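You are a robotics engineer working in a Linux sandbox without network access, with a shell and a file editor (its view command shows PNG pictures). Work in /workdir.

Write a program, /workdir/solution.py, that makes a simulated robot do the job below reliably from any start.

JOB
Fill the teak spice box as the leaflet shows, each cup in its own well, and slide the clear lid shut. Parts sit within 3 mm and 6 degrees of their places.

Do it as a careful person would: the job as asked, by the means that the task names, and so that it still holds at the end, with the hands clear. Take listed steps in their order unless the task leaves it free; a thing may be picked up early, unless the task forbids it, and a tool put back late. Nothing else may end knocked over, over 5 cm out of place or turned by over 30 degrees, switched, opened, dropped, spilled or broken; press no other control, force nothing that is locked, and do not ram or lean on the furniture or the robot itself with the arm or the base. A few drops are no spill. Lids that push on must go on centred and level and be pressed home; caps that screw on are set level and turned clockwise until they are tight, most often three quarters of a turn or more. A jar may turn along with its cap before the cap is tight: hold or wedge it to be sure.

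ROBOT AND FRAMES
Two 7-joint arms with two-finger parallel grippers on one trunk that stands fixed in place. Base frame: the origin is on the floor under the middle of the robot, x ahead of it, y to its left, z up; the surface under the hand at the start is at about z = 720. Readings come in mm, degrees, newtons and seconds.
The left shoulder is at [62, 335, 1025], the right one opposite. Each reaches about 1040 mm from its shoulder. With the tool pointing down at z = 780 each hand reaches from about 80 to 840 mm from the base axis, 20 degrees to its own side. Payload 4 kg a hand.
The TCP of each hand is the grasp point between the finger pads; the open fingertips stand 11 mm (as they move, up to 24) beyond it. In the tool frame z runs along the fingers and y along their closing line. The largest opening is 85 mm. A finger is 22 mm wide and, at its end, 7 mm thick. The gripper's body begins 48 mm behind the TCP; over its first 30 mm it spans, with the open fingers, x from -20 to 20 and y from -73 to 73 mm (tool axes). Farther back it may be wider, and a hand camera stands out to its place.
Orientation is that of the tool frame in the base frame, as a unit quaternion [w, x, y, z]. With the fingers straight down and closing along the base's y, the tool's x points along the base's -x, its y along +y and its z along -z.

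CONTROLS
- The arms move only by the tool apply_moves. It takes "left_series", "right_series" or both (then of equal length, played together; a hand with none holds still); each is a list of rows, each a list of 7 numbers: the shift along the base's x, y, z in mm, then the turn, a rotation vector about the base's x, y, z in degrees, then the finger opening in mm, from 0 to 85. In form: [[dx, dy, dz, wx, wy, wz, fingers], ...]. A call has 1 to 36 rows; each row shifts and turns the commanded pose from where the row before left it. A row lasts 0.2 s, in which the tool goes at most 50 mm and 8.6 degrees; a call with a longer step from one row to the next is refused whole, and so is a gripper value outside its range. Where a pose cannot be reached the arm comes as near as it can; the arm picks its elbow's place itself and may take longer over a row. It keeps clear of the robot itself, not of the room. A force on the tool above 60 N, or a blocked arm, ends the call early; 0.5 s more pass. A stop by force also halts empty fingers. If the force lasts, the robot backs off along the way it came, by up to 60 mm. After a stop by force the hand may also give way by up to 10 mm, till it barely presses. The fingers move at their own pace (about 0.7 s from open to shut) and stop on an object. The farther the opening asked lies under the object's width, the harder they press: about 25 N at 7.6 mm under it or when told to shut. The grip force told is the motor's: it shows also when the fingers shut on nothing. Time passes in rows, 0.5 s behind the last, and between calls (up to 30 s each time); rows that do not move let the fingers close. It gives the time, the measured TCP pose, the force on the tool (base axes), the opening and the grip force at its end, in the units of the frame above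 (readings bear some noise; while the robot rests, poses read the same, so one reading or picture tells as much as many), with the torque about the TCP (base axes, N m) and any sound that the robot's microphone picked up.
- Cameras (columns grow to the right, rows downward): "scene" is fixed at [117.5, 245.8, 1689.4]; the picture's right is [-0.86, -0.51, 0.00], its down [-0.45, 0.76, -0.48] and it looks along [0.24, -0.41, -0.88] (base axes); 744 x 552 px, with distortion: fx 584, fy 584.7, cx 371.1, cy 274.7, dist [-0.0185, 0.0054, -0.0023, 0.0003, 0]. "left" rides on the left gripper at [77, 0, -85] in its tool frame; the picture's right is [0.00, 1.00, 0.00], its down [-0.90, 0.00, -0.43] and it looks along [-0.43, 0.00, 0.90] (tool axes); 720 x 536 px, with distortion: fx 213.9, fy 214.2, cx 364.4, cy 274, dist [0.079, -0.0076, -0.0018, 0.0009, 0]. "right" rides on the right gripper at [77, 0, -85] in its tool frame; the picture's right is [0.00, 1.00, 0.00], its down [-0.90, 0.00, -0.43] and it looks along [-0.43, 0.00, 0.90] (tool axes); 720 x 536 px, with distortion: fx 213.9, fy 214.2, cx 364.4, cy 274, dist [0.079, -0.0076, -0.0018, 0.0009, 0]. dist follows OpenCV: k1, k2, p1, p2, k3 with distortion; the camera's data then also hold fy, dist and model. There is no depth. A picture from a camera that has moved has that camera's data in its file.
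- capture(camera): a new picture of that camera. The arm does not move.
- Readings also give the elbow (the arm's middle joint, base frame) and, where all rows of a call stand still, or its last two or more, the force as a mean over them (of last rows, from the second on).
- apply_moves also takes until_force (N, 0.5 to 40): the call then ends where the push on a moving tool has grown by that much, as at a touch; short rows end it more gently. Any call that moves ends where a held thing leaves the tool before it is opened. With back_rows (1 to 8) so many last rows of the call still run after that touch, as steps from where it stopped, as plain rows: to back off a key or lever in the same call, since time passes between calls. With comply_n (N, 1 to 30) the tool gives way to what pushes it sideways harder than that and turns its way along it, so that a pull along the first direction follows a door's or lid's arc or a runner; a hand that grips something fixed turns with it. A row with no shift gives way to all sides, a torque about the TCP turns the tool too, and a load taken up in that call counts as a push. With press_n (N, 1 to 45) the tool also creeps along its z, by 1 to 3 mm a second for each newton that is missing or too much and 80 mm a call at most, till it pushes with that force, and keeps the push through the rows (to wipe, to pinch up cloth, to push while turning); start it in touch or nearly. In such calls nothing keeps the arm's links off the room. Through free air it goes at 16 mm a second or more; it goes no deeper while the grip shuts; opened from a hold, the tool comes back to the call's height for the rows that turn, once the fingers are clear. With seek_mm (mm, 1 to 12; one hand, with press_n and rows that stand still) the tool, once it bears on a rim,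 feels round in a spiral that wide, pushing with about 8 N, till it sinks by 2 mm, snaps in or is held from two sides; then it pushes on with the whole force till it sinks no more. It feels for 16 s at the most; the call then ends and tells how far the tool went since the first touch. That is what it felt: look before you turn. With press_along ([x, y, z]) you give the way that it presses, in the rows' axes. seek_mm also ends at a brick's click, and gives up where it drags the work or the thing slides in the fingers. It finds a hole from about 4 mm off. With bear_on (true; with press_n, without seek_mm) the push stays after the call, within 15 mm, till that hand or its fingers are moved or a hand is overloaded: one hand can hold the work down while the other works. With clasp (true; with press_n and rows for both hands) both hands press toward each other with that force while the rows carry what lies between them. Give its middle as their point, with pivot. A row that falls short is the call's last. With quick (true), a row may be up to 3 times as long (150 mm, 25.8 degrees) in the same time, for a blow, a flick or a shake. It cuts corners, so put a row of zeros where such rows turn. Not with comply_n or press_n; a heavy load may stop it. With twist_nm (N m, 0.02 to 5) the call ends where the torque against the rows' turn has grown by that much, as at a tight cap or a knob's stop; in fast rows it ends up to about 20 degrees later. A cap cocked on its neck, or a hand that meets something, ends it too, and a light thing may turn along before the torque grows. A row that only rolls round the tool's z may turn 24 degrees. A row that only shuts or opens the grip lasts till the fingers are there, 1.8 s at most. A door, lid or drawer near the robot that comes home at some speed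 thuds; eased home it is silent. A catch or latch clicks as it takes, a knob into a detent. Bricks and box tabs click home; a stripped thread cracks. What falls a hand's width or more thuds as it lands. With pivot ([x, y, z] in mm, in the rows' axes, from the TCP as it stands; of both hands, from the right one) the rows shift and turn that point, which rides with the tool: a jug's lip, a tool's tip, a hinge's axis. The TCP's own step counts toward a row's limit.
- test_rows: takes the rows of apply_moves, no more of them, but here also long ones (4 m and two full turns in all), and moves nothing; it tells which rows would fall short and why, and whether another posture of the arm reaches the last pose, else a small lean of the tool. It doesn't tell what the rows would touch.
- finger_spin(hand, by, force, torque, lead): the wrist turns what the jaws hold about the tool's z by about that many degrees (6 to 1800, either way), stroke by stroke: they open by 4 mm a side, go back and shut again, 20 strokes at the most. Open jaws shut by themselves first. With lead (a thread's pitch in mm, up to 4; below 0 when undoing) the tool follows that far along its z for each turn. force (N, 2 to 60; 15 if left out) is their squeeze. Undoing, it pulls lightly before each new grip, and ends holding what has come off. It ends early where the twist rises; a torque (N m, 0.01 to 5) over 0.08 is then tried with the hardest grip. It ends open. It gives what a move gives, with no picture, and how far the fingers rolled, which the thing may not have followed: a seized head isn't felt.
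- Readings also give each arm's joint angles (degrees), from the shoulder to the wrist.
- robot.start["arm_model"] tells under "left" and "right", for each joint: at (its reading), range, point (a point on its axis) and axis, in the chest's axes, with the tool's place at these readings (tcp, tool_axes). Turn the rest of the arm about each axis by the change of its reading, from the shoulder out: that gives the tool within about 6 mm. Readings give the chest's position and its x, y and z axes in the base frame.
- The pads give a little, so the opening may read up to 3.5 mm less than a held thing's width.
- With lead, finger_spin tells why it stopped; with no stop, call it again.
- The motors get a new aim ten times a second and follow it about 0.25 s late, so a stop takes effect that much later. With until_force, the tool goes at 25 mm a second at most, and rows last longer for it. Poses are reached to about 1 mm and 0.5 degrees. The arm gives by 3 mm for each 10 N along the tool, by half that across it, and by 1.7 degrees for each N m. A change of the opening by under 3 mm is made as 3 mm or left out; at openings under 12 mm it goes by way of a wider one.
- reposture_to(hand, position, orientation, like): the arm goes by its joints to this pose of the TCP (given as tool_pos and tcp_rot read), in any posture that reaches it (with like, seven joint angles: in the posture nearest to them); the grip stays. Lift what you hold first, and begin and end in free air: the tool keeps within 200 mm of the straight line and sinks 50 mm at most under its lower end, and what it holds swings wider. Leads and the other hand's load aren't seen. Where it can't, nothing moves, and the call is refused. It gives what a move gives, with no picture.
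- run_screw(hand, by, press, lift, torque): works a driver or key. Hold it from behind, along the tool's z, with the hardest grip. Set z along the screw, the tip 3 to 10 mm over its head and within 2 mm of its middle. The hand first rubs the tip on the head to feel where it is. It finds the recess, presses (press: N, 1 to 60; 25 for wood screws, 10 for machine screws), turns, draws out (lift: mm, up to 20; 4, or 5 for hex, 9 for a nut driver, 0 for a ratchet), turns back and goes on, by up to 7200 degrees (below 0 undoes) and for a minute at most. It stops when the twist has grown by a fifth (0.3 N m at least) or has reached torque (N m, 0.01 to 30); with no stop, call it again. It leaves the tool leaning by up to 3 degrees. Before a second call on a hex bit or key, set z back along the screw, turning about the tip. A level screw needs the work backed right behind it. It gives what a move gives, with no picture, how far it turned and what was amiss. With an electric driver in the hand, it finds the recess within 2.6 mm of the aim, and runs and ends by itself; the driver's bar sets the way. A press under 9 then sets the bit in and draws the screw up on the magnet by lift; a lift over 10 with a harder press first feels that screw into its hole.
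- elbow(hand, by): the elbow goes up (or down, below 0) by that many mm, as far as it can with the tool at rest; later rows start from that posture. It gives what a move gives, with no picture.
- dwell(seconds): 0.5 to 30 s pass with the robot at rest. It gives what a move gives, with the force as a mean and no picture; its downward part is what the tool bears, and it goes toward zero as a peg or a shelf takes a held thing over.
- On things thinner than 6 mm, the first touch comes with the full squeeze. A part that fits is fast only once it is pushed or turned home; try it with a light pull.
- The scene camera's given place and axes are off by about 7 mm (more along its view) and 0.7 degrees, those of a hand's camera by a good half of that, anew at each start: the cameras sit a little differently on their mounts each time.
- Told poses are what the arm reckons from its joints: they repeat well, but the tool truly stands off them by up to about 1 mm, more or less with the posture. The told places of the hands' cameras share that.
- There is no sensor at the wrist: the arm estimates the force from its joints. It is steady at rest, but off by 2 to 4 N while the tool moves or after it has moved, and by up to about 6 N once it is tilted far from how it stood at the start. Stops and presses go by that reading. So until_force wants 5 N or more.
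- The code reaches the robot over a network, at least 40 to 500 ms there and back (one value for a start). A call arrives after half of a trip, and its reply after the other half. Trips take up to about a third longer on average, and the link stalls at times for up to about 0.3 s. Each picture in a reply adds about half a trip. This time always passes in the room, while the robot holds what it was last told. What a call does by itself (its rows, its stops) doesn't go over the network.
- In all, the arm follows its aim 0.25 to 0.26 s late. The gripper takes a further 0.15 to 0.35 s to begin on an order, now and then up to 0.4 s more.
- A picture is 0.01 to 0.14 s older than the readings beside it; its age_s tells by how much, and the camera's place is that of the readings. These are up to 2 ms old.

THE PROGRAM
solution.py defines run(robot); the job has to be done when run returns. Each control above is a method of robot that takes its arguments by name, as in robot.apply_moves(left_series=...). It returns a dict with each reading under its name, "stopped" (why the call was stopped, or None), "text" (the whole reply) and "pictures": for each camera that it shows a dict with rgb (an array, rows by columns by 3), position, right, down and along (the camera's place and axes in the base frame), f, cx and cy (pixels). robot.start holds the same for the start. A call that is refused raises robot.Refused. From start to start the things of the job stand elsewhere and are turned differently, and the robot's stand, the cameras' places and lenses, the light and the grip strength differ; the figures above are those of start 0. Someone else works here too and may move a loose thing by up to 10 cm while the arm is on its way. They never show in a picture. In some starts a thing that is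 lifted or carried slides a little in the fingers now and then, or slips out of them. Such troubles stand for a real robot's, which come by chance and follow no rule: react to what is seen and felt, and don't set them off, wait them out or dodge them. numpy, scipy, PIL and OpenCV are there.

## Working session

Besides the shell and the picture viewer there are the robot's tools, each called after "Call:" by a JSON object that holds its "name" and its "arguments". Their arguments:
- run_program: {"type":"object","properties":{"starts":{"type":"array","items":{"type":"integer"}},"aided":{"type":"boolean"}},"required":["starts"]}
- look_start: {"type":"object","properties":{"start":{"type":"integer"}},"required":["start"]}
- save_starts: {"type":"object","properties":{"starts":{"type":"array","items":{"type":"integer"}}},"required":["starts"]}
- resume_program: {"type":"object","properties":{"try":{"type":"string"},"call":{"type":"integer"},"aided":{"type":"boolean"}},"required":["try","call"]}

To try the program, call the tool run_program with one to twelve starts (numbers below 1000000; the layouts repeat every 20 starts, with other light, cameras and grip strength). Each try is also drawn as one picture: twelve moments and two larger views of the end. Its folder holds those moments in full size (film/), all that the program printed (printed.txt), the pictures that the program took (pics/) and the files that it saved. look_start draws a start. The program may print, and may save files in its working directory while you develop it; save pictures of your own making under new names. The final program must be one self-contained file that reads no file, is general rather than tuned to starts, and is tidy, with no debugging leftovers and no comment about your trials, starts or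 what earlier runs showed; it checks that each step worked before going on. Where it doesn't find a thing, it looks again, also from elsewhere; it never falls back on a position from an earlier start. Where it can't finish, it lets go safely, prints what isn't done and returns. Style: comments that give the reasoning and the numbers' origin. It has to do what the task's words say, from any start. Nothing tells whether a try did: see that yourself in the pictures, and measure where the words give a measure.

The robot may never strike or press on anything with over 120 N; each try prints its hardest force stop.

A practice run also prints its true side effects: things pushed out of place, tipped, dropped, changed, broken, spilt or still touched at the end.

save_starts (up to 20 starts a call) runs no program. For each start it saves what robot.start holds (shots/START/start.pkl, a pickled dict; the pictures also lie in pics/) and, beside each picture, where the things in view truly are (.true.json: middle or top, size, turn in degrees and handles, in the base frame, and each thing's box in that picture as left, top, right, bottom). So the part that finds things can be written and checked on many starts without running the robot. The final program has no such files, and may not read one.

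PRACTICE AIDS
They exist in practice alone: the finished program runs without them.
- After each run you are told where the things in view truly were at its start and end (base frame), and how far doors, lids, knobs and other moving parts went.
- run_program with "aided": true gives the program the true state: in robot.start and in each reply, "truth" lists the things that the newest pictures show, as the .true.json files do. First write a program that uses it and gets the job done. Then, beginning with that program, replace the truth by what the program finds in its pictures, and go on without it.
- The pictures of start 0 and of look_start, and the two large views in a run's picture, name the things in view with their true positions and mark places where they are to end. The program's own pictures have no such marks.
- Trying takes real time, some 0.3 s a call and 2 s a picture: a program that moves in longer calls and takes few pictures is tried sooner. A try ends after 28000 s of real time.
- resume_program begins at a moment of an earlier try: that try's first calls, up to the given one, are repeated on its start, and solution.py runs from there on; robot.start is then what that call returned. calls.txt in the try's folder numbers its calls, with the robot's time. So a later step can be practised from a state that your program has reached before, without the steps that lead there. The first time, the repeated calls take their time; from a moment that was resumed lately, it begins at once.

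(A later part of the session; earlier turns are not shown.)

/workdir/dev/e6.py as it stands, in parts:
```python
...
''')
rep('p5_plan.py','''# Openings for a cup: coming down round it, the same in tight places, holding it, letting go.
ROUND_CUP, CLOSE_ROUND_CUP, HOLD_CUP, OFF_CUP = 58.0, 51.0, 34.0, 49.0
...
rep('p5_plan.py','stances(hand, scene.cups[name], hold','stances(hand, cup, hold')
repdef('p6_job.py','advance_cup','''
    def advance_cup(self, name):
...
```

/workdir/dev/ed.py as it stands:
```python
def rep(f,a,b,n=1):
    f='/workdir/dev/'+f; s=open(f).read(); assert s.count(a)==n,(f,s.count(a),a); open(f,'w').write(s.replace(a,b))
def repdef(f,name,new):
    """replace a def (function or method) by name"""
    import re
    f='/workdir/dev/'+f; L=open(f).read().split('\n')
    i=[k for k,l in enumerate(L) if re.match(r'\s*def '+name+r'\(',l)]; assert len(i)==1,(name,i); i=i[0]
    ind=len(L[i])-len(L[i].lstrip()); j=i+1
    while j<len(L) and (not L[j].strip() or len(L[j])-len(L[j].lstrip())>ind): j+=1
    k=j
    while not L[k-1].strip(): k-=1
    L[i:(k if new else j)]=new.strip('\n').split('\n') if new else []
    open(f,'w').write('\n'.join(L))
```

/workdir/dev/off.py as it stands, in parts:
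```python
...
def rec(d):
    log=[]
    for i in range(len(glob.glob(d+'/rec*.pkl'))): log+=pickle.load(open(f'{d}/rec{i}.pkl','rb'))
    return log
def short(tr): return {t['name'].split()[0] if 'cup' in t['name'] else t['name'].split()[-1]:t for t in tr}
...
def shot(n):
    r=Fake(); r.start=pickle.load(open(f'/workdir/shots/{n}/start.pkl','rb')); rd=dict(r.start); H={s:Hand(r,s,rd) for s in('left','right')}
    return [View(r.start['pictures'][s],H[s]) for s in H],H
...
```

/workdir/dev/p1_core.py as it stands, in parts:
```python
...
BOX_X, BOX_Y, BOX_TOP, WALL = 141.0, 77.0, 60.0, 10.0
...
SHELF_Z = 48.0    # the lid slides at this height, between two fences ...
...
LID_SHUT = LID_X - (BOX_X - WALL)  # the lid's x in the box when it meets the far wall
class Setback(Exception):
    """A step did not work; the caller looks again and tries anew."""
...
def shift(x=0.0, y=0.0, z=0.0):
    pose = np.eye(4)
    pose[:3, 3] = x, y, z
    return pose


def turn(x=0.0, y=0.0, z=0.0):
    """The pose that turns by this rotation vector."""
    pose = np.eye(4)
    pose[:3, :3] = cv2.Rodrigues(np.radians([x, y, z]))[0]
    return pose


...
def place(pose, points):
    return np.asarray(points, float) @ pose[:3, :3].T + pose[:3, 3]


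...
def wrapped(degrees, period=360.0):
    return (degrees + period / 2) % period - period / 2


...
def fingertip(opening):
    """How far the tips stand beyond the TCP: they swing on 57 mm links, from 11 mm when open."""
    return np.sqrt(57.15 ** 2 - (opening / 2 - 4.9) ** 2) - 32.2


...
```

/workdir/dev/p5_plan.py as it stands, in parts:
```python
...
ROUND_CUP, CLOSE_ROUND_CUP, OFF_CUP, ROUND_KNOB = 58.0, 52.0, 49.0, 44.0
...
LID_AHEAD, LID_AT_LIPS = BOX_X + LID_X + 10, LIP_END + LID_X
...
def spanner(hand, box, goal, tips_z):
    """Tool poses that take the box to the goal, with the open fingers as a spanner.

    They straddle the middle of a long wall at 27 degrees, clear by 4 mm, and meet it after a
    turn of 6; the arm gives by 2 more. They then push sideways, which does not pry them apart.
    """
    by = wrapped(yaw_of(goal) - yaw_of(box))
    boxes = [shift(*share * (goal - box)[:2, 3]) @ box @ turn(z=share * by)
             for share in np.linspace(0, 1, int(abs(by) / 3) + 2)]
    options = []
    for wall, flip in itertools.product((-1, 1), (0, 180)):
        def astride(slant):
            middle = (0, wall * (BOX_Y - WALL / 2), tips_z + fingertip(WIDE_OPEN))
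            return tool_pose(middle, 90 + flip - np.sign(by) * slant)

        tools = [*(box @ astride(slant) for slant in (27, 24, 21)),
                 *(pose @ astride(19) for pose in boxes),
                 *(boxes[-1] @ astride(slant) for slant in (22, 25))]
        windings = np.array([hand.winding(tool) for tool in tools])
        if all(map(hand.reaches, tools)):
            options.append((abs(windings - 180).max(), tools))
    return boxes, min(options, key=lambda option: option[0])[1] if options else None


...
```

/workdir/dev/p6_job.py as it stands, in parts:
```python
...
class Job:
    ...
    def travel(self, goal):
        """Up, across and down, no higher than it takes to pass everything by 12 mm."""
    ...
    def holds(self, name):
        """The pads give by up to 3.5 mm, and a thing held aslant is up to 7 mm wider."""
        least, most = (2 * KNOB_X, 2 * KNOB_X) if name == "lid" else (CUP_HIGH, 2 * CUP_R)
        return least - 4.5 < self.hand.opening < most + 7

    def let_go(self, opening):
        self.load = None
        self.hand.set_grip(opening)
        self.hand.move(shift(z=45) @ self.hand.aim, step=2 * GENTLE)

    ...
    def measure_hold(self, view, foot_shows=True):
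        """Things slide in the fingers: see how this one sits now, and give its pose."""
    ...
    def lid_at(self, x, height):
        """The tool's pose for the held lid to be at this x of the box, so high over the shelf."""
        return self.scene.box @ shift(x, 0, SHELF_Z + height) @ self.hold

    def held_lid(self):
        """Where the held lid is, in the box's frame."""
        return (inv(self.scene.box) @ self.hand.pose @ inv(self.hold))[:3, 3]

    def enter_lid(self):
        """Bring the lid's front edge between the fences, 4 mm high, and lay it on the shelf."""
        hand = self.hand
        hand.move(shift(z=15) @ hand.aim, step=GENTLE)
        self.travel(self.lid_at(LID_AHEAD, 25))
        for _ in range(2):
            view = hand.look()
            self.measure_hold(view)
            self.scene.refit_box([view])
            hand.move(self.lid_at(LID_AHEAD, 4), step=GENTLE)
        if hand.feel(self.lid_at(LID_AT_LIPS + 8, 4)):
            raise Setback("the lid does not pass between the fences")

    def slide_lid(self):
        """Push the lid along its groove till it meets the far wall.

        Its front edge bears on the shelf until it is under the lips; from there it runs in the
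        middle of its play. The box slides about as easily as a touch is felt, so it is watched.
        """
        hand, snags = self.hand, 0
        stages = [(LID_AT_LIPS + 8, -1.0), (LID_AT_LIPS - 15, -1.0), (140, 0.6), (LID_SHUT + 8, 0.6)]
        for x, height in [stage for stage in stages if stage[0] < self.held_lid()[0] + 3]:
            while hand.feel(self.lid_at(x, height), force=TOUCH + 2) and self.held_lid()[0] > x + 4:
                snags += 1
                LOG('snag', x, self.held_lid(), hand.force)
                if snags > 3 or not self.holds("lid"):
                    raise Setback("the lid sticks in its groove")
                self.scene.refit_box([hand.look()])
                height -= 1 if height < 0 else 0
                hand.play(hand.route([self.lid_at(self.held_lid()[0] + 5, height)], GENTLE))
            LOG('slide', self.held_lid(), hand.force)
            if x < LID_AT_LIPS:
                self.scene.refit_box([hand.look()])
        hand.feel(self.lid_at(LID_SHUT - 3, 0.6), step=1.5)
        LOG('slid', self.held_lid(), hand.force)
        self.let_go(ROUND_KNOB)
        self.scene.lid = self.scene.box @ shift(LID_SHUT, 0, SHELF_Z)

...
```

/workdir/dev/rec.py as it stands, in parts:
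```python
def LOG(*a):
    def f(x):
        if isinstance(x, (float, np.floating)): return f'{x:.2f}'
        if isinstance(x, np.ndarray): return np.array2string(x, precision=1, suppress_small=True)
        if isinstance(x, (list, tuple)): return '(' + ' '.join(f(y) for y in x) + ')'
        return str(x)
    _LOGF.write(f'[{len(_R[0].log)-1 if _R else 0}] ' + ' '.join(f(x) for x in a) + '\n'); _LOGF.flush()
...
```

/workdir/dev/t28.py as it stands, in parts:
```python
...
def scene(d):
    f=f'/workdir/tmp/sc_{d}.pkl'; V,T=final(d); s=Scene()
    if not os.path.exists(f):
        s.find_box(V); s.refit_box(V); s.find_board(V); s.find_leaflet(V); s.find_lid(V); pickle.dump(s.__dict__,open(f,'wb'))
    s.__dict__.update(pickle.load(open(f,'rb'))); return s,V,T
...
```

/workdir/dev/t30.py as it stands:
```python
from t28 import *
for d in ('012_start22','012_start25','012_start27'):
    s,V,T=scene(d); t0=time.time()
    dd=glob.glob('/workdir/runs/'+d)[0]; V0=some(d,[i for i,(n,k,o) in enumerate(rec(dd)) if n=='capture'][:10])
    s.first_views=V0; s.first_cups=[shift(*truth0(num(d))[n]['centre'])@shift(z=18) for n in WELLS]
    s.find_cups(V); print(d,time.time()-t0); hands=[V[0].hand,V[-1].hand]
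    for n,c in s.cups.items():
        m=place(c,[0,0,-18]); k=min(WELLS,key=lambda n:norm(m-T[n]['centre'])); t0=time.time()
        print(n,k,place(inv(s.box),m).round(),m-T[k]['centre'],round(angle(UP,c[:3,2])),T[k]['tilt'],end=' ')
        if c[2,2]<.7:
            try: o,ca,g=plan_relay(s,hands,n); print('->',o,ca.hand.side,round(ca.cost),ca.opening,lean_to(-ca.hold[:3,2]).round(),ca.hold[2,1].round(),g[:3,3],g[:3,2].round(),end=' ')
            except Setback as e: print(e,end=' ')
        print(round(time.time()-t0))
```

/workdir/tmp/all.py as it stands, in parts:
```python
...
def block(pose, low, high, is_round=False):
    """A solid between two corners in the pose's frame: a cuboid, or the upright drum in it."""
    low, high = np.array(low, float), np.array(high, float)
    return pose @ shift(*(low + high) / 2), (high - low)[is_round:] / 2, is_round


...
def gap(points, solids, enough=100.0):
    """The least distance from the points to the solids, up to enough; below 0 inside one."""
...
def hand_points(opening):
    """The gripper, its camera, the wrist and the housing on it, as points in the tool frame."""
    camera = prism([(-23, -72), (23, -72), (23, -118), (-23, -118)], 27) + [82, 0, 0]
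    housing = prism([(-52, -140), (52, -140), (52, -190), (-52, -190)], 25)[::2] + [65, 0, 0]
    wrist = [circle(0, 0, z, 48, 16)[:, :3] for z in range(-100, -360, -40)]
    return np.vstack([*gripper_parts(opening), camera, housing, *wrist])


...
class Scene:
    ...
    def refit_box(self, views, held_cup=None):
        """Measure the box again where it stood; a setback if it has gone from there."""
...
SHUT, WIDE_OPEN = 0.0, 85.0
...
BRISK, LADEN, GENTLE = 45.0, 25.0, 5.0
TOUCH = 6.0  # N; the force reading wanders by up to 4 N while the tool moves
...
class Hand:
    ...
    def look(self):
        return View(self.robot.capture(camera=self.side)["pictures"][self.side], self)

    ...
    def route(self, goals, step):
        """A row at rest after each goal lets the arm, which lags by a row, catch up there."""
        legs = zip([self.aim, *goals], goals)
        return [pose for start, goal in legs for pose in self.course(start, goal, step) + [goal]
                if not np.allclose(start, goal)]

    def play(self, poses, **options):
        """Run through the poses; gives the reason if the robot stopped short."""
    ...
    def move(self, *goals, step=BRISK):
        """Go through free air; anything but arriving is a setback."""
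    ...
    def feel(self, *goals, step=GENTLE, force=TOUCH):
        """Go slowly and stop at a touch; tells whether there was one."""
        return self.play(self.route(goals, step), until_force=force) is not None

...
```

Call:
{"name": "run_program", "arguments": {"starts": [41,44,51,53,57,72], "aided": true}}

```text
start 41: the program ran to its end; ended at 697 s after 344 calls; force stops 0; side effects: none; picture: runs/013_start41/film.png
truly, at the start (base frame, mm): teak spice box middle [401.0, -222.0, 759.0], turned -178.0 degrees; turmeric cup middle [425.0, -84.0, 747.0], turned -116.0 degrees; mustard cup middle [528.0, 130.0, 747.0], turned -94.0 degrees; chilli cup middle [462.0, 145.0, 747.0], turned 4.0 degrees; urad cup middle [607.0, 91.0, 738.0], turned 142.0 degrees; fennel cup middle [515.0, 41.0, 747.0], turned -16.0 degrees; lentil cup middle [445.0, -14.0, 747.0], turned -94.0 degrees; cumin cup middle [367.0, 57.0, 747.0], turned -10.0 degrees; coriander cup middle [330.0, 133.0, 743.0], turned 115.0 degrees; clear sliding lid middle [476.0, -492.0, 746.0], turned 162.0 degrees; spice box board middle [427.0, -245.0, 728.0], turned -94.0 degrees; spice box leaflet middle [769.0, -187.0, 853.0], turned -95.0 degrees
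truly, at the end (base frame, mm): teak spice box middle [404.0, -221.0, 759.0], turned -175.0 degrees; turmeric cup middle [503.0, -244.0, 755.0], turned -134.0 degrees; mustard cup middle [438.0, -249.0, 755.0], turned -132.0 degrees; chilli cup middle [374.0, -255.0, 755.0], turned -54.0 degrees; urad cup middle [310.0, -261.0, 755.0], turned 101.0 degrees; fennel cup middle [496.0, -180.0, 755.0], turned -28.0 degrees; lentil cup middle [432.0, -186.0, 755.0], turned -115.0 degrees; cumin cup middle [369.0, -191.0, 755.0], turned -2.0 degrees; coriander cup middle [305.0, -196.0, 755.0], turned 92.0 degrees; clear sliding lid middle [399.0, -221.0, 789.0], turned 5.0 degrees; spice box board middle [426.0, -245.0, 728.0], turned -94.0 degrees
Setback: the cup is not where it was. Looking again.
Setback: the lid sticks in its groove. Looking again.
All eight cups are in their wells and the lid is shut.

start 44: the program ran to its end; ended at 510 s after 280 calls; force stops 0; side effects: none; picture: runs/013_start44/film.png
truly, at the start (base frame, mm): teak spice box middle [409.0, -286.0, 759.0], turned 173.0 degrees; turmeric cup middle [270.0, 15.0, 738.0], turned -35.0 degrees; mustard cup middle [544.0, 88.0, 747.0], turned 173.0 degrees; chilli cup middle [475.0, 7.0, 747.0], turned -138.0 degrees; urad cup middle [593.0, -131.0, 738.0], turned -70.0 degrees; fennel cup middle [375.0, -6.0, 747.0], turned 174.0 degrees; lentil cup middle [336.0, -97.0, 747.0], turned 171.0 degrees; cumin cup middle [567.0, 5.0, 743.0], turned -159.0 degrees; coriander cup middle [338.0, 86.0, 747.0], turned 20.0 degrees; clear sliding lid middle [331.0, -602.0, 747.0], turned -74.0 degrees; spice box board middle [424.0, -298.0, 728.0], turned -93.0 degrees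; spice box leaflet middle [781.0, -195.0, 853.0], turned -80.0 degrees
truly, at the end (base frame, mm): teak spice box middle [411.0, -286.0, 759.0], turned 170.0 degrees; turmeric cup middle [500.0, -335.0, 755.0], turned -52.0 degrees; mustard cup middle [436.0, -323.0, 755.0], turned 126.0 degrees; chilli cup middle [373.0, -313.0, 755.0], turned -135.0 degrees; urad cup middle [310.0, -302.0, 755.0], turned -97.0 degrees; fennel cup middle [511.0, -272.0, 755.0], turned 152.0 degrees; lentil cup middle [448.0, -261.0, 755.0], turned 169.0 degrees; cumin cup middle [383.0, -250.0, 755.0], turned -141.0 degrees; coriander cup middle [321.0, -238.0, 755.0], turned 4.0 degrees; clear sliding lid middle [406.0, -286.0, 789.0], turned 170.0 degrees; spice box board middle [423.0, -298.0, 728.0], turned -93.0 degrees
Setback: the right hand did not arrive: stopped in row 10 (right hand): the held thing left the tool; the commanded pose is now the measured one. Looking again.
All eight cups are in their wells and the lid is shut.

start 51: the program ran to its end; ended at 420 s after 236 calls; force stops 0; side effects: none; picture: runs/013_start51/film.png
truly, at the start (base frame, mm): teak spice box middle [470.0, -142.0, 759.0], turned 22.0 degrees; turmeric cup middle [298.0, 33.0, 738.0], turned 97.0 degrees; mustard cup middle [557.0, 211.0, 742.0], turned 67.0 degrees; chilli cup middle [408.0, 121.0, 747.0], turned -51.0 degrees; urad cup middle [588.0, 73.0, 738.0], turned -22.0 degrees; fennel cup middle [332.0, 150.0, 747.0], turned -52.0 degrees; lentil cup middle [390.0, 48.0, 747.0], turned -78.0 degrees; cumin cup middle [267.0, 227.0, 738.0], turned -149.0 degrees; coriander cup middle [401.0, 211.0, 747.0], turned 4.0 degrees; clear sliding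 lid middle [465.0, -438.0, 749.0], turned 34.0 degrees; spice box board middle [462.0, -170.0, 728.0], turned -84.0 degrees; spice box leaflet middle [813.0, -117.0, 853.0], turned -66.0 degrees
truly, at the end (base frame, mm): teak spice box middle [470.0, -142.0, 759.0], turned 23.0 degrees; turmeric cup middle [369.0, -149.0, 755.0], turned 90.0 degrees; mustard cup middle [427.0, -124.0, 755.0], turned 29.0 degrees; chilli cup middle [486.0, -100.0, 755.0], turned -59.0 degrees; urad cup middle [545.0, -75.0, 755.0], turned 1.0 degrees; fennel cup middle [393.0, -209.0, 755.0], turned -48.0 degrees; lentil cup middle [453.0, -184.0, 755.0], turned -84.0 degrees; cumin cup middle [511.0, -160.0, 755.0], turned 155.0 degrees; coriander cup middle [571.0, -134.0, 755.0], turned -4.0 degrees; clear sliding lid middle [474.0, -141.0, 789.0], turned 23.0 degrees; small teal t-shirt middle [560.0, -924.0, 755.0], its own corners (two of the hem, then the upper outer ends) [[486.0, -928.0, 722.0], [550.0, -917.0, 721.0], [622.0, -1008.0, 721.0], [495.0, -846.0, 721.0]], the middle of its top edge [652.0, -935.0, 722.0], 21% lying open
All eight cups are in their wells and the lid is shut.

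start 53: the program ran to its end; ended at 404 s after 227 calls; force stops 0; side effects: none; picture: runs/013_start53/film.png
truly, at the start (base frame, mm): teak spice box middle [436.0, -179.0, 759.0], turned -169.0 degrees; turmeric cup middle [313.0, -18.0, 738.0], turned 18.0 degrees; mustard cup middle [554.0, 168.0, 747.0], turned -102.0 degrees; chilli cup middle [458.0, 66.0, 747.0], turned -90.0 degrees; urad cup middle [631.0, -31.0, 738.0], turned -91.0 degrees; fennel cup middle [376.0, 107.0, 747.0], turned 25.0 degrees; lentil cup middle [391.0, 13.0, 747.0], turned 135.0 degrees; cumin cup middle [590.0, 75.0, 742.0], turned 3.0 degrees; coriander cup middle [458.0, 141.0, 747.0], turned -90.0 degrees; clear sliding lid middle [414.0, -501.0, 749.0], turned 33.0 degrees; spice box board middle [457.0, -241.0, 728.0], turned -90.0 degrees; spice box leaflet middle [799.0, -311.0, 853.0], turned -101.0 degrees
truly, at the end (base frame, mm): teak spice box middle [436.0, -179.0, 759.0], turned -169.0 degrees; turmeric cup middle [537.0, -192.0, 755.0], turned 11.0 degrees; mustard cup middle [474.0, -205.0, 755.0], turned -135.0 degrees; chilli cup middle [411.0, -216.0, 755.0], turned -109.0 degrees; urad cup middle [348.0, -229.0, 755.0], turned -96.0 degrees; fennel cup middle [524.0, -129.0, 755.0], turned 26.0 degrees; lentil cup middle [461.0, -142.0, 755.0], turned 131.0 degrees; cumin cup middle [398.0, -153.0, 755.0], turned -30.0 degrees; coriander cup middle [335.0, -166.0, 755.0], turned -109.0 degrees; clear sliding lid middle [432.0, -181.0, 789.0], turned 11.0 degrees; spice box board middle [457.0, -241.0, 728.0], turned -90.0 degrees
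All eight cups are in their wells and the lid is shut.

start 57: the program ran to its end; ended at 433 s after 239 calls; force stops 0; side effects: none; picture: runs/013_start57/film.png
truly, at the start (base frame, mm): teak spice box middle [473.0, -134.0, 759.0], turned -172.0 degrees; turmeric cup middle [379.0, 18.0, 747.0], turned -88.0 degrees; mustard cup middle [521.0, 102.0, 747.0], turned -72.0 degrees; chilli cup middle [403.0, 100.0, 747.0], turned -142.0 degrees; urad cup middle [605.0, 125.0, 738.0], turned -33.0 degrees; fennel cup middle [303.0, 54.0, 738.0], turned 142.0 degrees; lentil cup middle [491.0, 12.0, 747.0], turned -9.0 degrees; cumin cup middle [294.0, 147.0, 738.0], turned -165.0 degrees; coriander cup middle [402.0, 183.0, 747.0], turned 6.0 degrees; clear sliding lid middle [446.0, -448.0, 747.0], turned -144.0 degrees; spice box board middle [461.0, -210.0, 728.0], turned -88.0 degrees; spice box leaflet middle [802.0, -219.0, 853.0], turned -98.0 degrees
truly, at the end (base frame, mm): teak spice box middle [474.0, -133.0, 759.0], turned -169.0 degrees; turmeric cup middle [575.0, -147.0, 755.0], turned -83.0 degrees; mustard cup middle [512.0, -158.0, 755.0], turned -96.0 degrees; chilli cup middle [448.0, -170.0, 755.0], turned -169.0 degrees; urad cup middle [385.0, -182.0, 755.0], turned -57.0 degrees; fennel cup middle [563.0, -83.0, 755.0], turned 153.0 degrees; lentil cup middle [499.0, -95.0, 755.0], turned -13.0 degrees; cumin cup middle [436.0, -106.0, 755.0], turned 176.0 degrees; coriander cup middle [373.0, -118.0, 755.0], turned -5.0 degrees; clear sliding lid middle [470.0, -133.0, 789.0], turned -169.0 degrees
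All eight cups are in their wells and the lid is shut.

start 72: the program ran to its end; ended at 450 s after 231 calls; force stops 0; side effects: none; picture: runs/013_start72/film.png
truly, at the start (base frame, mm): teak spice box middle [456.0, -228.0, 759.0], turned 17.0 degrees; turmeric cup middle [360.0, -3.0, 747.0], turned -174.0 degrees; mustard cup middle [568.0, 178.0, 747.0], turned 33.0 degrees; chilli cup middle [477.0, 198.0, 743.0], turned 67.0 degrees; urad cup middle [503.0, -70.0, 747.0], turned -4.0 degrees; fennel cup middle [334.0, 186.0, 743.0], turned -13.0 degrees; lentil cup middle [467.0, -4.0, 747.0], turned 76.0 degrees; cumin cup middle [527.0, 109.0, 747.0], turned 169.0 degrees; coriander cup middle [377.0, 88.0, 747.0], turned 38.0 degrees; clear sliding lid middle [538.0, -542.0, 746.0], turned -106.0 degrees; spice box board middle [455.0, -225.0, 728.0], turned -91.0 degrees
truly, at the end (base frame, mm): teak spice box middle [455.0, -228.0, 759.0], turned 20.0 degrees; turmeric cup middle [353.0, -231.0, 755.0], turned -165.0 degrees; mustard cup middle [413.0, -209.0, 755.0], turned 7.0 degrees; chilli cup middle [473.0, -187.0, 755.0], turned 25.0 degrees; urad cup middle [534.0, -165.0, 755.0], turned 15.0 degrees; fennel cup middle [375.0, -292.0, 755.0], turned -77.0 degrees; lentil cup middle [435.0, -269.0, 755.0], turned 38.0 degrees; cumin cup middle [497.0, -247.0, 755.0], turned 143.0 degrees; coriander cup middle [557.0, -225.0, 755.0], turned -17.0 degrees; clear sliding lid middle [459.0, -226.0, 789.0], turned -160.0 degrees; spice box board middle [455.0, -225.0, 728.0], turned -91.0 degrees
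All eight cups are in their wells and the lid is shut.
```

```bash
cd /workdir/runs; ls 013_start41 013_start41/film; cat 013_start41/printed.txt; grep -E "SETBACK|snag|slid|groove|room|back|relay" 013_start41/log.txt | cut -c1-170; echo; for s in 44 51 53 57 72; do echo == $s; grep -E "SETBACK|snag|slid|room|back|relay" 013_start$s/log.txt | cut -c1-140; done
```

```text
013_start41:
calls.txt
film
film.png
log.txt
pics
printed.txt
rec0.pkl
rec1.pkl
rec2.pkl
rec3.pkl
solution.py

013_start41/film:
00_0s.png
01_26s.png
02_50s.png
03_107s.png
04_136s.png
05_171s.png
06_220s.png
07_275s.png
08_352s.png
09_467s.png
10_587s.png
11_697s.png
Setback: the cup is not where it was. Looking again.
Setback: the lid sticks in its groove. Looking again.
All eight cups are in their wells and the lid is shut.
[27] groove 0.26 [104.5  -0.4  47. ]
[118] SETBACK the cup is not where it was
[145] groove 0.34 [121.6  -1.2  46.8]
[200] room [ 0. 20.  0.] 70.00
[212] room [0. 0. 0.] 10.00
[241] slide [253.5   0.2  47.2] [ 0.4 -1.9  2.8]
[242] snag 231.50 [246.1  -0.4  46.6] [-1.7 -2.7 -0.8]
[245] snag 231.50 [246.8   0.8  46.1] [-0.2 -1.1  0. ]
[248] snag 231.50 [247.3   0.6  44.1] [-0.2 -2.1  0. ]
[251] snag 231.50 [247.2   0.1  44. ] [-1.4 -1.5 -0.7]
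[251] SETBACK the lid sticks in its groove
[284] groove 0.28 [128.1  -0.1  48.2]
[304] slide [254.2   1.   47.4] [-2.3 -1.7  1.9]
[305] slide [231.    0.7  47.3] [-2.3 -0.9  1.8]
[307] slide [139.4   0.1  49. ] [-3.1 -1.7  0.3]
[309] slide [11.7  0.  48. ] [-0.5 -1.8  0.6]
[311] slid [ 4.5  0.  48.6] [-0.3 -1.4 -0.4]
[317] groove 0.80 [ 4.3  0.5 49.9]
[317] back [ -2.5 -23.1   0. ] -74.85
[328] groove 0.79 [13.8 -0.1 48.4]
[334] slide [13.4 -0.2 48.8] [ 0.1 -0.8  0.9]
[336] slid [ 4.8  0.1 48.7] [-0.8 -1.4 -0.2]
[342] groove 0.83 [ 4.5  0.1 48.5]

== 44
[121] SETBACK the right hand did not arrive: stopped in row 10 (right hand): the held thing left the tool; the commanded pose is now the mea
[211] room [0. 0. 0.] -70.00
[239] slide [255.   -0.5  49. ] [0.2 0.2 2.1]
[240] slide [231.5  -0.4  49. ] [ 1.8  0.7 -0.7]
[242] slide [140.7  -0.6  49.3] [-0.1  0.2  0.2]
[244] slide [12.2 -0.2 48.4] [ 1.4  0.3 -1.8]
[246] slid [ 4.6 -0.1 49.1] [0.8 0.7 0.4]
[252] back [-0.6 -1.6 -0.2] 67.31
[271] slide [11.5  0.7 48.3] [1.4 1.5 2. ]
[273] slid [ 4.9  0.8 48.2] [0.7 0.2 0.9]
== 51
[180] room [0. 0. 0.] 60.00
[209] slide [255.1  -1.1  47.8] [0.4 0.4 1.4]
[210] slide [232.8  -1.   48.1] [2.2 2.4 1.5]
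[212] slide [140.9   0.3  49.2] [-1.2 -0.8 -0.4]
[214] slide [14.5 -0.7 49. ] [-1.8  0.5 -0.6]
[216] slid [ 4.4 -0.2 48.9] [-0.8  0.  -2.2]
[224] back [-0.6 -0.4  0.1] -58.75
== 53
[176] room [0. 0. 0.] 60.00
[203] slide [254.    0.3  48.2] [0.4 0.1 1.1]
[204] slide [231.2   0.2  47.9] [ 0.7  0.1 -1.8]
[206] slide [139.9   0.5  49.4] [-0.9  0.1  0.8]
[208] slide [12.4  1.2 49.1] [-4.5 -0.4  3. ]
[210] slid [ 3.5  0.4 48.7] [-2.7 -1.   1.7]
[216] back [-0.3  0.2 -0.2] -59.36
== 57
[175] room [0. 0. 0.] 60.00
[201] slide [254.4   0.6  48.1] [-1.6 -0.5  2.3]
[202] slide [231.1  -0.1  47.7] [-2.   1.3 -1. ]
[204] slide [139.7  -0.4  49.1] [-1.4  1.9 -1.5]
[206] slide [13.   0.2 48.6] [-0.5  2.9 -1. ]
[208] slid [ 5.1  0.1 48.5] [-1.1  1.2 -2.2]
[214] back [-1.1 -2.4 -0.4] -58.57
[230] slide [12.9  0.2 48.1] [-1.4  1.4  1.7]
[232] slid [ 4.2 -0.  48.1] [-6.9  1.2  7.9]
== 72
[179] room [0. 0. 0.] 50.00
[206] slide [254.5  -0.3  47.7] [ 3.5 -0.3 -1.1]
[207] slide [232.1  -0.2  47.3] [ 2.9  1.3 -1.5]
[209] slide [140.6   0.6  48.4] [-1.3  0.3 -0.5]
[211] slide [14.1 -0.4 48.6] [ 0.7 -1.4 -0.3]
[213] slid [ 5.3  0.3 48.7] [ 2.9  1.8 -2.8]
[220] back [-0.1  2.9  0.2] -47.37
```

View /workdir/runs/013_start41/film.png

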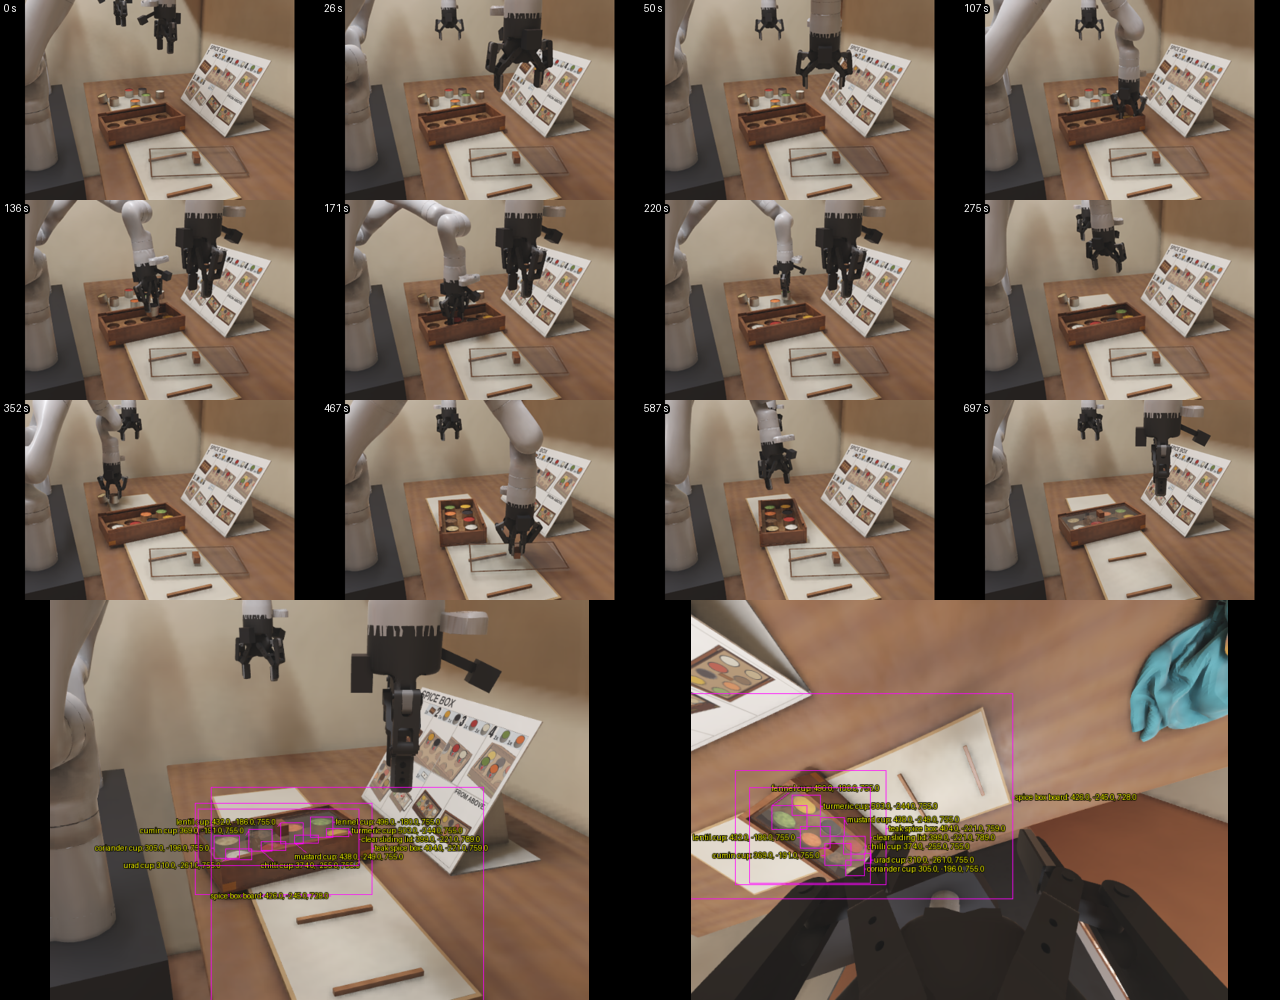

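```bash
cd /workdir/dev; cat > t31.py <<'E'
from off import *
d=glob.glob('/workdir/runs/'+sys.argv[1]+'*')[-1]; a,b=int(sys.argv[2]),int(sys.argv[3])
for i,(n,k,o) in enumerate(rec(d)):
    T=short(o.get('truth',[]))
    if a<=i<=b and 'lid' in T and 'box' in T:
        B=shift(*T['box']['centre'][:2],728.6)@turn(z=T['box']['yaw'])
        print(i,n[:5],place(inv(B),T['lid']['centre']).round(1),'yaw',wrapped(T['lid']['yaw']-T['box']['yaw'],180),'tilt',T['lid']['tilt'],'box',T['box']['centre'],T['box']['yaw'],o.get('right_opening'),(o.get('stopped') or '')[:70])
print(T['lid'])
E
python3 t31.py 013_start41 226 254; sed -n '/^\[22[4-9]/p;/^\[23/p;/^\[24/p' ../runs/013_start41/log.txt | grep -v seated | cut -c1-150; python3 t31.py 013_start41 311 329
```

```text
226 captu [266.9 140.7  17.4] yaw 86.0 tilt 4 box [404.0, -199.0, 759.0] -104.0 None 
227 apply [266.9 140.7  17.4] yaw 86.0 tilt 4 box [404.0, -199.0, 759.0] -104.0 44.0 
228 apply [266.9 140.7  17.4] yaw 86.0 tilt 4 box [404.0, -199.0, 759.0] -104.0 44.0 
229 captu [266.9 140.7  17.4] yaw 86.0 tilt 4 box [404.0, -199.0, 759.0] -104.0 None 
230 apply [266.9 140.7  17.4] yaw 86.0 tilt 4 box [404.0, -199.0, 759.0] -104.0 44.0 
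231 apply [266.9 140.7  17.4] yaw 86.0 tilt 4 box [404.0, -199.0, 759.0] -104.0 44.0 
232 apply [267.1 139.8  17.4] yaw 86.0 tilt 4 box [404.0, -199.0, 759.0] -104.0 18.1 
233 apply [266.9 140.7  33.4] yaw 86.0 tilt 4 box [404.0, -199.0, 759.0] -104.0 18.1 
234 apply [265.9 140.5  31.4] yaw 86.0 tilt 4 box [404.0, -199.0, 759.0] -104.0 18.1 
235 apply [286.    2.2  78.4] yaw 0.0 tilt 0 box [404.0, -199.0, 759.0] -104.0 18.1 
236 captu [286.    2.2  78.4] yaw 0.0 tilt 0 box [404.0, -199.0, 759.0] -104.0 None 
237 apply [286.    2.2  63.4] yaw 1.0 tilt 0 box [404.0, -199.0, 759.0] -104.0 18.1 
238 captu [286.    2.2  63.4] yaw 1.0 tilt 0 box [404.0, -199.0, 759.0] -104.0 None 
239 apply [285.2   1.   63.4] yaw 0.0 tilt 0 box [404.0, -199.0, 759.0] -104.0 18.1 
240 apply [254.2   1.5  59.4] yaw 0.0 tilt 0 box [404.0, -199.0, 759.0] -104.0 18.1 
241 apply [253.    2.3  56.4] yaw 0.0 tilt 2 box [404.0, -199.0, 759.0] -104.0 18.1 
242 apply [245.    1.3  55.4] yaw 0.0 tilt 3 box [404.0, -199.0, 759.0] -104.0 18.1 stopped in row 4 (right hand): the force on the tool changed by as muc
243 captu [245.    1.3  55.4] yaw 0.0 tilt 3 box [404.0, -199.0, 759.0] -104.0 None 
244 apply [249.8   2.5  54.4] yaw 1.0 tilt 3 box [404.0, -199.0, 759.0] -104.0 18.1 
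245 apply [245.7   2.5  54.4] yaw 1.0 tilt 3 box [404.0, -199.0, 759.0] -104.0 18.1 stopped in row 3 (right hand): the force on the tool changed by as muc
246 captu [245.9   1.5  54.4] yaw 1.0 tilt 3 box [404.0, -199.0, 759.0] -104.0 None 
247 apply [251.3   0.8  53.4] yaw 1.0 tilt 4 box [404.0, -199.0, 759.0] -104.0 18.1 
248 apply [245.9   1.5  53.4] yaw 1.0 tilt 4 box [404.0, -199.0, 759.0] -104.0 18.3 stopped in row 4 (right hand): the force on the tool changed by as muc
249 captu [245.9   1.5  53.4] yaw 1.0 tilt 4 box [404.0, -199.0, 759.0] -104.0 None 
250 apply [250.3   0.6  52.4] yaw 1.0 tilt 5 box [404.0, -199.0, 759.0] -104.0 18.3 
251 apply [245.9   1.5  52.4] yaw 0.0 tilt 4 box [404.0, -199.0, 759.0] -104.0 18.3 stopped in row 4 (right hand): the force on the tool changed by as muc
252 apply [245.9   1.5  52.4] yaw 0.0 tilt 4 box [404.0, -199.0, 759.0] -104.0 18.3 
253 apply [285.    2.   53.4] yaw 1.0 tilt 4 box [404.0, -199.0, 759.0] -104.0 18.3 
254 apply [267.4 138.8  40.4] yaw 86.0 tilt 6 box [404.0, -199.0, 759.0] -104.0 18.3 
{'name': 'clear sliding lid', 'centre': [399.0, -221.0, 789.0], 'size': [271.0, 142.0, 24.0], 'yaw': 5.0, 'tilt': 0, 'foot_top_z': [777.0, 801.0]}
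[224] box support (0.74 0.74) [-1.3  1.8  1.1] -2.61
[224] colours 8 {'tur': 2.5, 'mus': 1.0, 'chi': 0.4, 'ura': 0.9, 'fen': 0.7, 'len': 1.2, 'cum': 0.3, 'cor': 0.3}
[226] lid refit 0.66 0.93 [-0.1  0.3  0.1] [ 0.3 -0.1  0. ]
[227] resync [ 0.1  1.4 -0.3] [ 0.4 -0.2 -0.2]
[229] lid refit 0.68 0.94 [0.  0.2 0.2] [-0.  0.  0.]
[233] resync [-0.2 -1.1  1.1] [-0.1 -0.1  0.2]
[236] lid refit 0.61 0.78 [ 0.2  1.  -6.5] [ 0. -0.  0.]
[236] box support (0.62 0.62) [-0.2 -0.2  0.6] 0.23
[238] lid refit 0.60 0.82 [0.1 0.  0.4] [ 0.1 -0.   0. ]
[238] box support (0.72 0.72) [0.1 0.6 1.1] -0.20
[241] slide [253.5   0.2  47.2] [ 0.4 -1.9  2.8]
[242] snag 231.50 [246.1  -0.4  46.6] [-1.7 -2.7 -0.8]
[243] box support (0.70 0.70) [-0.3 -0.4  0.5] 0.08
[245] snag 231.50 [246.8   0.8  46.1] [-0.2 -1.1  0. ]
[246] box support (0.68 0.67) [-0.   0.1  0.9] -0.07
[248] snag 231.50 [247.3   0.6  44.1] [-0.2 -2.1  0. ]
[249] box support (0.67 0.68) [-0.  -0.1  0.9] 0.06
311 apply [ 3.9  0.9 60.4] yaw 0.0 tilt 0 box [404.0, -199.0, 759.0] -103.0 18.1 stopped in row 8 (right hand): the force on the tool changed by as muc
312 apply [ 4.1 -0.1 60.4] yaw 0.0 tilt 0 box [404.0, -199.0, 759.0] -103.0 44.4 
313 apply [ 4.1 -0.1 60.4] yaw 0.0 tilt 0 box [404.0, -199.0, 759.0] -103.0 44.4 
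314 apply [ 4.1 -0.1 60.4] yaw 0.0 tilt 0 box [404.0, -199.0, 759.0] -103.0 85.3 
315 captu [ 4.1 -0.1 60.4] yaw 0.0 tilt 0 box [404.0, -199.0, 759.0] -103.0 None 
316 apply [ 4.1 -0.1 60.4] yaw 0.0 tilt 0 box [404.0, -199.0, 759.0] -103.0 85.3 
317 captu [ 4.1 -0.1 60.4] yaw 0.0 tilt 0 box [404.0, -199.0, 759.0] -103.0 None 
318 apply [ 4.1 -0.1 60.4] yaw 0.0 tilt 0 box [404.0, -199.0, 759.0] -103.0 85.3 
319 captu [ 4.1 -0.1 60.4] yaw 0.0 tilt 0 box [404.0, -199.0, 759.0] -103.0 None 
320 apply [ 4.1 -0.1 60.4] yaw 0.0 tilt 0 box [404.0, -199.0, 759.0] -103.0 85.3 
321 apply [14.  -0.2 60.4] yaw 0.0 tilt 0 box [404.0, -220.0, 759.0] -175.0 85.3 
322 apply [14.  -0.2 60.4] yaw 0.0 tilt 0 box [404.0, -220.0, 759.0] -175.0 85.3 
323 apply [14.  -0.2 60.4] yaw 0.0 tilt 0 box [404.0, -221.0, 759.0] -175.0 85.3 
324 apply [14.  -0.2 60.4] yaw 0.0 tilt 0 box [404.0, -221.0, 759.0] -175.0 85.3 
325 captu [14.  -0.2 60.4] yaw 0.0 tilt 0 box [404.0, -221.0, 759.0] -175.0 None 
326 apply [14.  -0.2 60.4] yaw 0.0 tilt 0 box [404.0, -221.0, 759.0] -175.0 85.3 
327 apply [14.  -0.2 60.4] yaw 0.0 tilt 0 box [404.0, -221.0, 759.0] -175.0 85.3 
328 captu [14.  -0.2 60.4] yaw 0.0 tilt 0 box [404.0, -221.0, 759.0] -175.0 None 
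329 apply [14.  -0.2 60.4] yaw 0.0 tilt 0 box [404.0, -221.0, 759.0] -175.0 44.4 
{'name': 'clear sliding lid', 'centre': [399.0, -221.0, 789.0], 'size': [271.0, 142.0, 24.0], 'yaw': 5.0, 'tilt': 0, 'foot_top_z': [777.0, 801.0]}
```

```bash
cd /workdir/dev; cat > e1.py <<'E'
from ed import *
repdef('p6_job.py','enter_lid','''
    def measure_lid(self):
        view = self.hand.look()
        self.measure_hold(view)
        self.scene.refit_box([view])

    def enter_lid(self):
        """Bring the lid's front edge between the fences, lay it on the shelf and push it under
        the lips. That leaves a millimetre of play, so the lid is measured before each step."""
        hand = self.hand
        hand.move(shift(z=15) @ hand.aim, step=GENTLE)
        self.travel(self.lid_at(LID_AHEAD, 25))
        self.measure_lid()
        hand.move(self.lid_at(LID_AHEAD, 4), step=GENTLE)
        self.measure_lid()
        if hand.feel(self.lid_at(LID_AHEAD, 4), self.lid_at(LID_AT_LIPS + 8, 4)):
            raise Setback("the lid does not pass between the fences")
        for _ in range(3):
            self.measure_lid()
            hand.feel(self.lid_at(LID_AT_LIPS + 8, -1), self.lid_at(LID_AT_LIPS - 15, -1),
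                      force=TOUCH + 2)
            LOG('enter', self.held_lid(), hand.force)
            if self.held_lid()[0] < LID_AT_LIPS - 8:
                return
            hand.play(hand.route([self.lid_at(LID_AT_LIPS + 8, z) for z in (-1, 4)], GENTLE))
        raise Setback("the lid does not go under the lips")
''')
repdef('p6_job.py','slide_lid','''
    def slide_lid(self):
        """Push the lid along its groove, in the middle of its play, till it meets the far wall.

        The box slides about as easily as a touch is felt, so it is watched on the way.
        """
        hand = self.hand
        for _ in range(7):
            self.scene.refit_box([hand.look()])
            x = self.held_lid()[0]
            LOG('slide', self.held_lid(), hand.force)
            if not self.holds("lid"):
                raise Setback("the lid has slipped out of the fingers")
            if x < LID_SHUT + 14:
                break
            hand.feel(self.lid_at(max(x - 120, LID_SHUT + 8), 0.6), force=TOUCH + 2)
        else:
            raise Setback("the lid sticks in its groove")
        hand.feel(self.lid_at(LID_SHUT - 3, 0.6), step=1.5)
        LOG('slid', self.held_lid(), hand.force)
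        self.let_go(ROUND_KNOB)
        self.scene.lid = self.scene.box @ shift(LID_SHUT, 0, SHELF_Z)
''')
rep('p5_plan.py','''            middle = (0, wall * (BOX_Y - WALL / 2), tips_z + fingertip(WIDE_OPEN))
''','''            along = 20 * wall * -np.sign(by)  # takes the inner finger away from the lid's knob
            middle = (along, wall * (BOX_Y - WALL / 2), tips_z + fingertip(WIDE_OPEN))
''')
rep('p5_plan.py','They straddle the middle of a long wall at','They straddle a long wall at')
E
python3 e1.py; cat > t32.py <<'E'
from off import *
V,H=shot(1); box=shift(404,-199,728.6)@turn(z=-103)
for by in(-70,40):
  for b0 in (0,180):
    B=box@turn(z=b0); bs,tools=spanner(H['right'],B,B@turn(z=by),54)
    lid=B@shift(4.5,0,48); knob=[block(lid,(-9,-16,0),(9,16,24))]
    print(by,b0,[round(gap(place(t,hand_points(85)),knob),1) for t in tools[:4]])
E
python3 t32.py; time python3 t30.py | grep -v "seated?" | cut -c1-170
```

```text
-70 0 [np.float64(27.8), np.float64(30.0), np.float64(32.1), np.float64(33.6)]
-70 180 [np.float64(24.4), np.float64(26.8), np.float64(28.8), np.float64(30.1)]
40 0 [np.float64(24.4), np.float64(26.8), np.float64(28.8), np.float64(30.1)]
40 180 [np.float64(27.8), np.float64(30.0), np.float64(32.1), np.float64(33.6)]
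[0] cup 0.68 [ 627.4 -106.8  735.6] 2.07
[0] cup 0.54 [388.   61.6 746.5] 1.21
[0] cup 0.48 [634.5 -62.2 735.2] 2.60
[0] cup 0.48 [572.6 118.3 743.3] 18.64
[0] upside down [633.9 -62.8 753.2] [5.  1.9 4.5 4.4 5.1 4.8 2.8 3.6 0.4]
[0] colours 4 {'mus': 3.2, 'ura': 0.8, 'cor': 0.1, 'cum': 0.4}
[0] lying 0.43 [ 696.1 -160.3  741.1] [-0.  1. -0.]
[0] lying 0.37 [ 516.9 -170.8  769.5] [ 0.3 -0.9  0. ]
[0] lying 0.31 [501.  -73.3 758.9] [1.  0.1 0. ]
012_start22 20.29325819015503
mustard lentil [-32. -32.  26.] [-1.92  0.72 -4.62] 0 90 0
urad urad [-51. 158.   7.] [ 0.42  0.17 -2.38] 2 0 0
coriander coriander [-239.  -67.   18.] [-0.05  0.59 -0.53] 1 0 0
cumin cumin [-279.  122.   15.] [-0.38  0.27 -0.68] 19 20 0
turmeric turmeric [-94. 168.   7.] [ 0.5   0.77 -2.79] 177 180 -> turmeric left 33 58.0 [  0. 135.   0.] 0.0 [490.   42.  750.6] [-0. -1.  0.] 1
chilli mustard [  9. 221.  13.] [ 1.1  -0.33 -0.93] 91 90 -> chilli left 31 58.0 [  0. -90.   0.] 0.0 [490.   42.  750.6] [-0. -1.  0.] 6
fennel chilli [ 4. 42. 41.] [ 0.89  0.18 -1.5 ] 88 90 -> fennel left 40 50.0 [ 0. 90.  0.] 1.0 [ 310. -238.  742.] [-0. -1.  0.] 8
lentil fennel [-95.  34.  31.] [-1.01 -0.3  -0.07] 90 90 no hand can get at the lentil 20
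[0] cup 0.60 [515.3 183.5 747.3] 1.04
[0] cup 0.56 [377.4 195.9 747.2] 1.42
[0] cup 0.50 [596.4  10.3 736.1] 1.32
[0] cup 0.44 [621.8  47.1 737.2] 2.05
[0] cup 0.43 [442. 255. 746.] 5.80
[0] cup 0.39 [ 479.5 -121.   753.3] 13.49
[0] cup 0.39 [ 481.6 -187.8  754.9] 18.72
[0] upside down [596.2   9.9 754.1] [4.8 2.4 4.3 4.7 5.3 4.5 2.4 3.5 0.3]
[0] upside down [621.3  46.7 755.2] [4.8 2.9 4.1 5.8 5.6 4.4 1.9 4.  1. ]
[0] upside down [ 475.8 -119.1  770.8] [4.8 2.8 4.9 2.  4.8 4.8 3.6 2.5 1.9]
[0] colours 5 {'ura': 1.4, 'cum': 0.4, 'fen': 0.1, 'cor': 0.2, 'mus': 3.0}
012_start25 7.407545804977417
urad lentil [-32. -32.  26.] [-0.98 -0.64 -3.53] 0 90 0
cumin cumin [-272.   72.   18.] [-0.66  0.52  0.34] 1 0 0
fennel fennel [-287.  -66.   18.] [-0.62 -0.13  0.2 ] 1 0 0
coriander coriander [-345.   -0.   17.] [-1.   -1.97 -0.99] 6 0 0
mustard urad [98. 31. 25.] [ 1.57  0.16 -4.1 ] 19 90 0
turmeric mustard [-98. 150.   7.] [-0.58  0.28 -1.87] 179 180 -> turmeric left 38 58.0 [  0. 135.   0.] 0.0 [450.  102.  750.6] [-0. -1.  0.] 1
chilli turmeric [-134.  176.    8.] [-0.23  1.14 -0.8 ] 178 180 -> chilli left 34 58.0 [  0. 135.   0.] 0.0 [450.  102.  750.6] [-0. -1.  0.] 1
lentil chilli [32. 30. 24.] [ 1.48 -0.04 -5.75] 167 90 -> lentil left 6 58.0 [ 0. -0.  0.] 0.0 [ 290. -140.  756.] [0. 0. 1.] 11
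[0] cup 0.59 [251.1  42.5 735.9] 2.78
[0] cup 0.48 [458.4 -78.1 759.8] 22.00
[0] cup 0.47 [365.8 142.4 746. ] 1.65
[0] cup 0.47 [515.8 139.9 745.6] 2.05
[0] cup 0.43 [ 621.9 -126.   736.2] 1.80
[0] cup 0.39 [ 474.5 -205.8  755.8] 25.21
[0] upside down [465.1 -78.7 776.5] [4.9 2.6 4.3 5.4 5.2 4.6 2.2 3.8 0.6]
[0] upside down [ 621.3 -125.9  754.2] [5.  2.  4.8 3.2 4.9 4.9 3.4 3.2 1.3]
[0] upside down [ 477.4 -212.9  772.1] [5.  2.5 4.2 5.7 5.5 4.6 2.2 4.1 0.7]
[0] colours 4 {'ura': 0.7, 'fen': 0.3, 'cor': 0.1, 'cum': 0.2}
[0] lying 0.29 [615.5  31.7 737. ] [ 0.3 -0.9 -0.1]
012_start27 19.135838270187378
urad lentil [-32. -32.  26.] [-1.12 -2.89 -4.54] 0 90 0
fennel fennel [-172. -171.    7.] [-1.95 -0.45 -2.05] 3 0 0
coriander coriander [-262.  -48.   18.] [-0.22  0.41 -1.03] 2 0 0
cumin cumin [-246.  101.   17.] [-0.22 -0.1  -1.39] 2 0 0
turmeric mustard [-34.  25.  31.] [-1.58  0.9  -2.19] 158 159 -> turmeric left 54 58.0 [  0. 135.   0.] 0.0 [ 290. -178.  742.] [-0. -1.  0.] 1
mustard chilli [ 28. 184.   8.] [-0.13  0.05 -1.75] 178 180 -> mustard right 36 58.0 [   0. -135.    0.] 0.0 [590. -82. 742.] [-0.  1.  0.] 2
chilli urad [95. 30. 27.] [-0.52 -2.85 -7.22] 155 67 -> chilli left 17 53.5 [ 8. 30.  0.] 0.0 [ 290. -280.  756.] [0. 0. 1.] 15
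lentil turmeric [-129.  191.    9.] [-1.54  2.67 -4.97] 96 90 -> lentil left 23 58.0 [ 0. 90.  0.] 0.0 [570.  42. 742.] [-0. -1.  0.] 6
real	2m1.878s
user	2m0.917s
sys	0m0.582s
```

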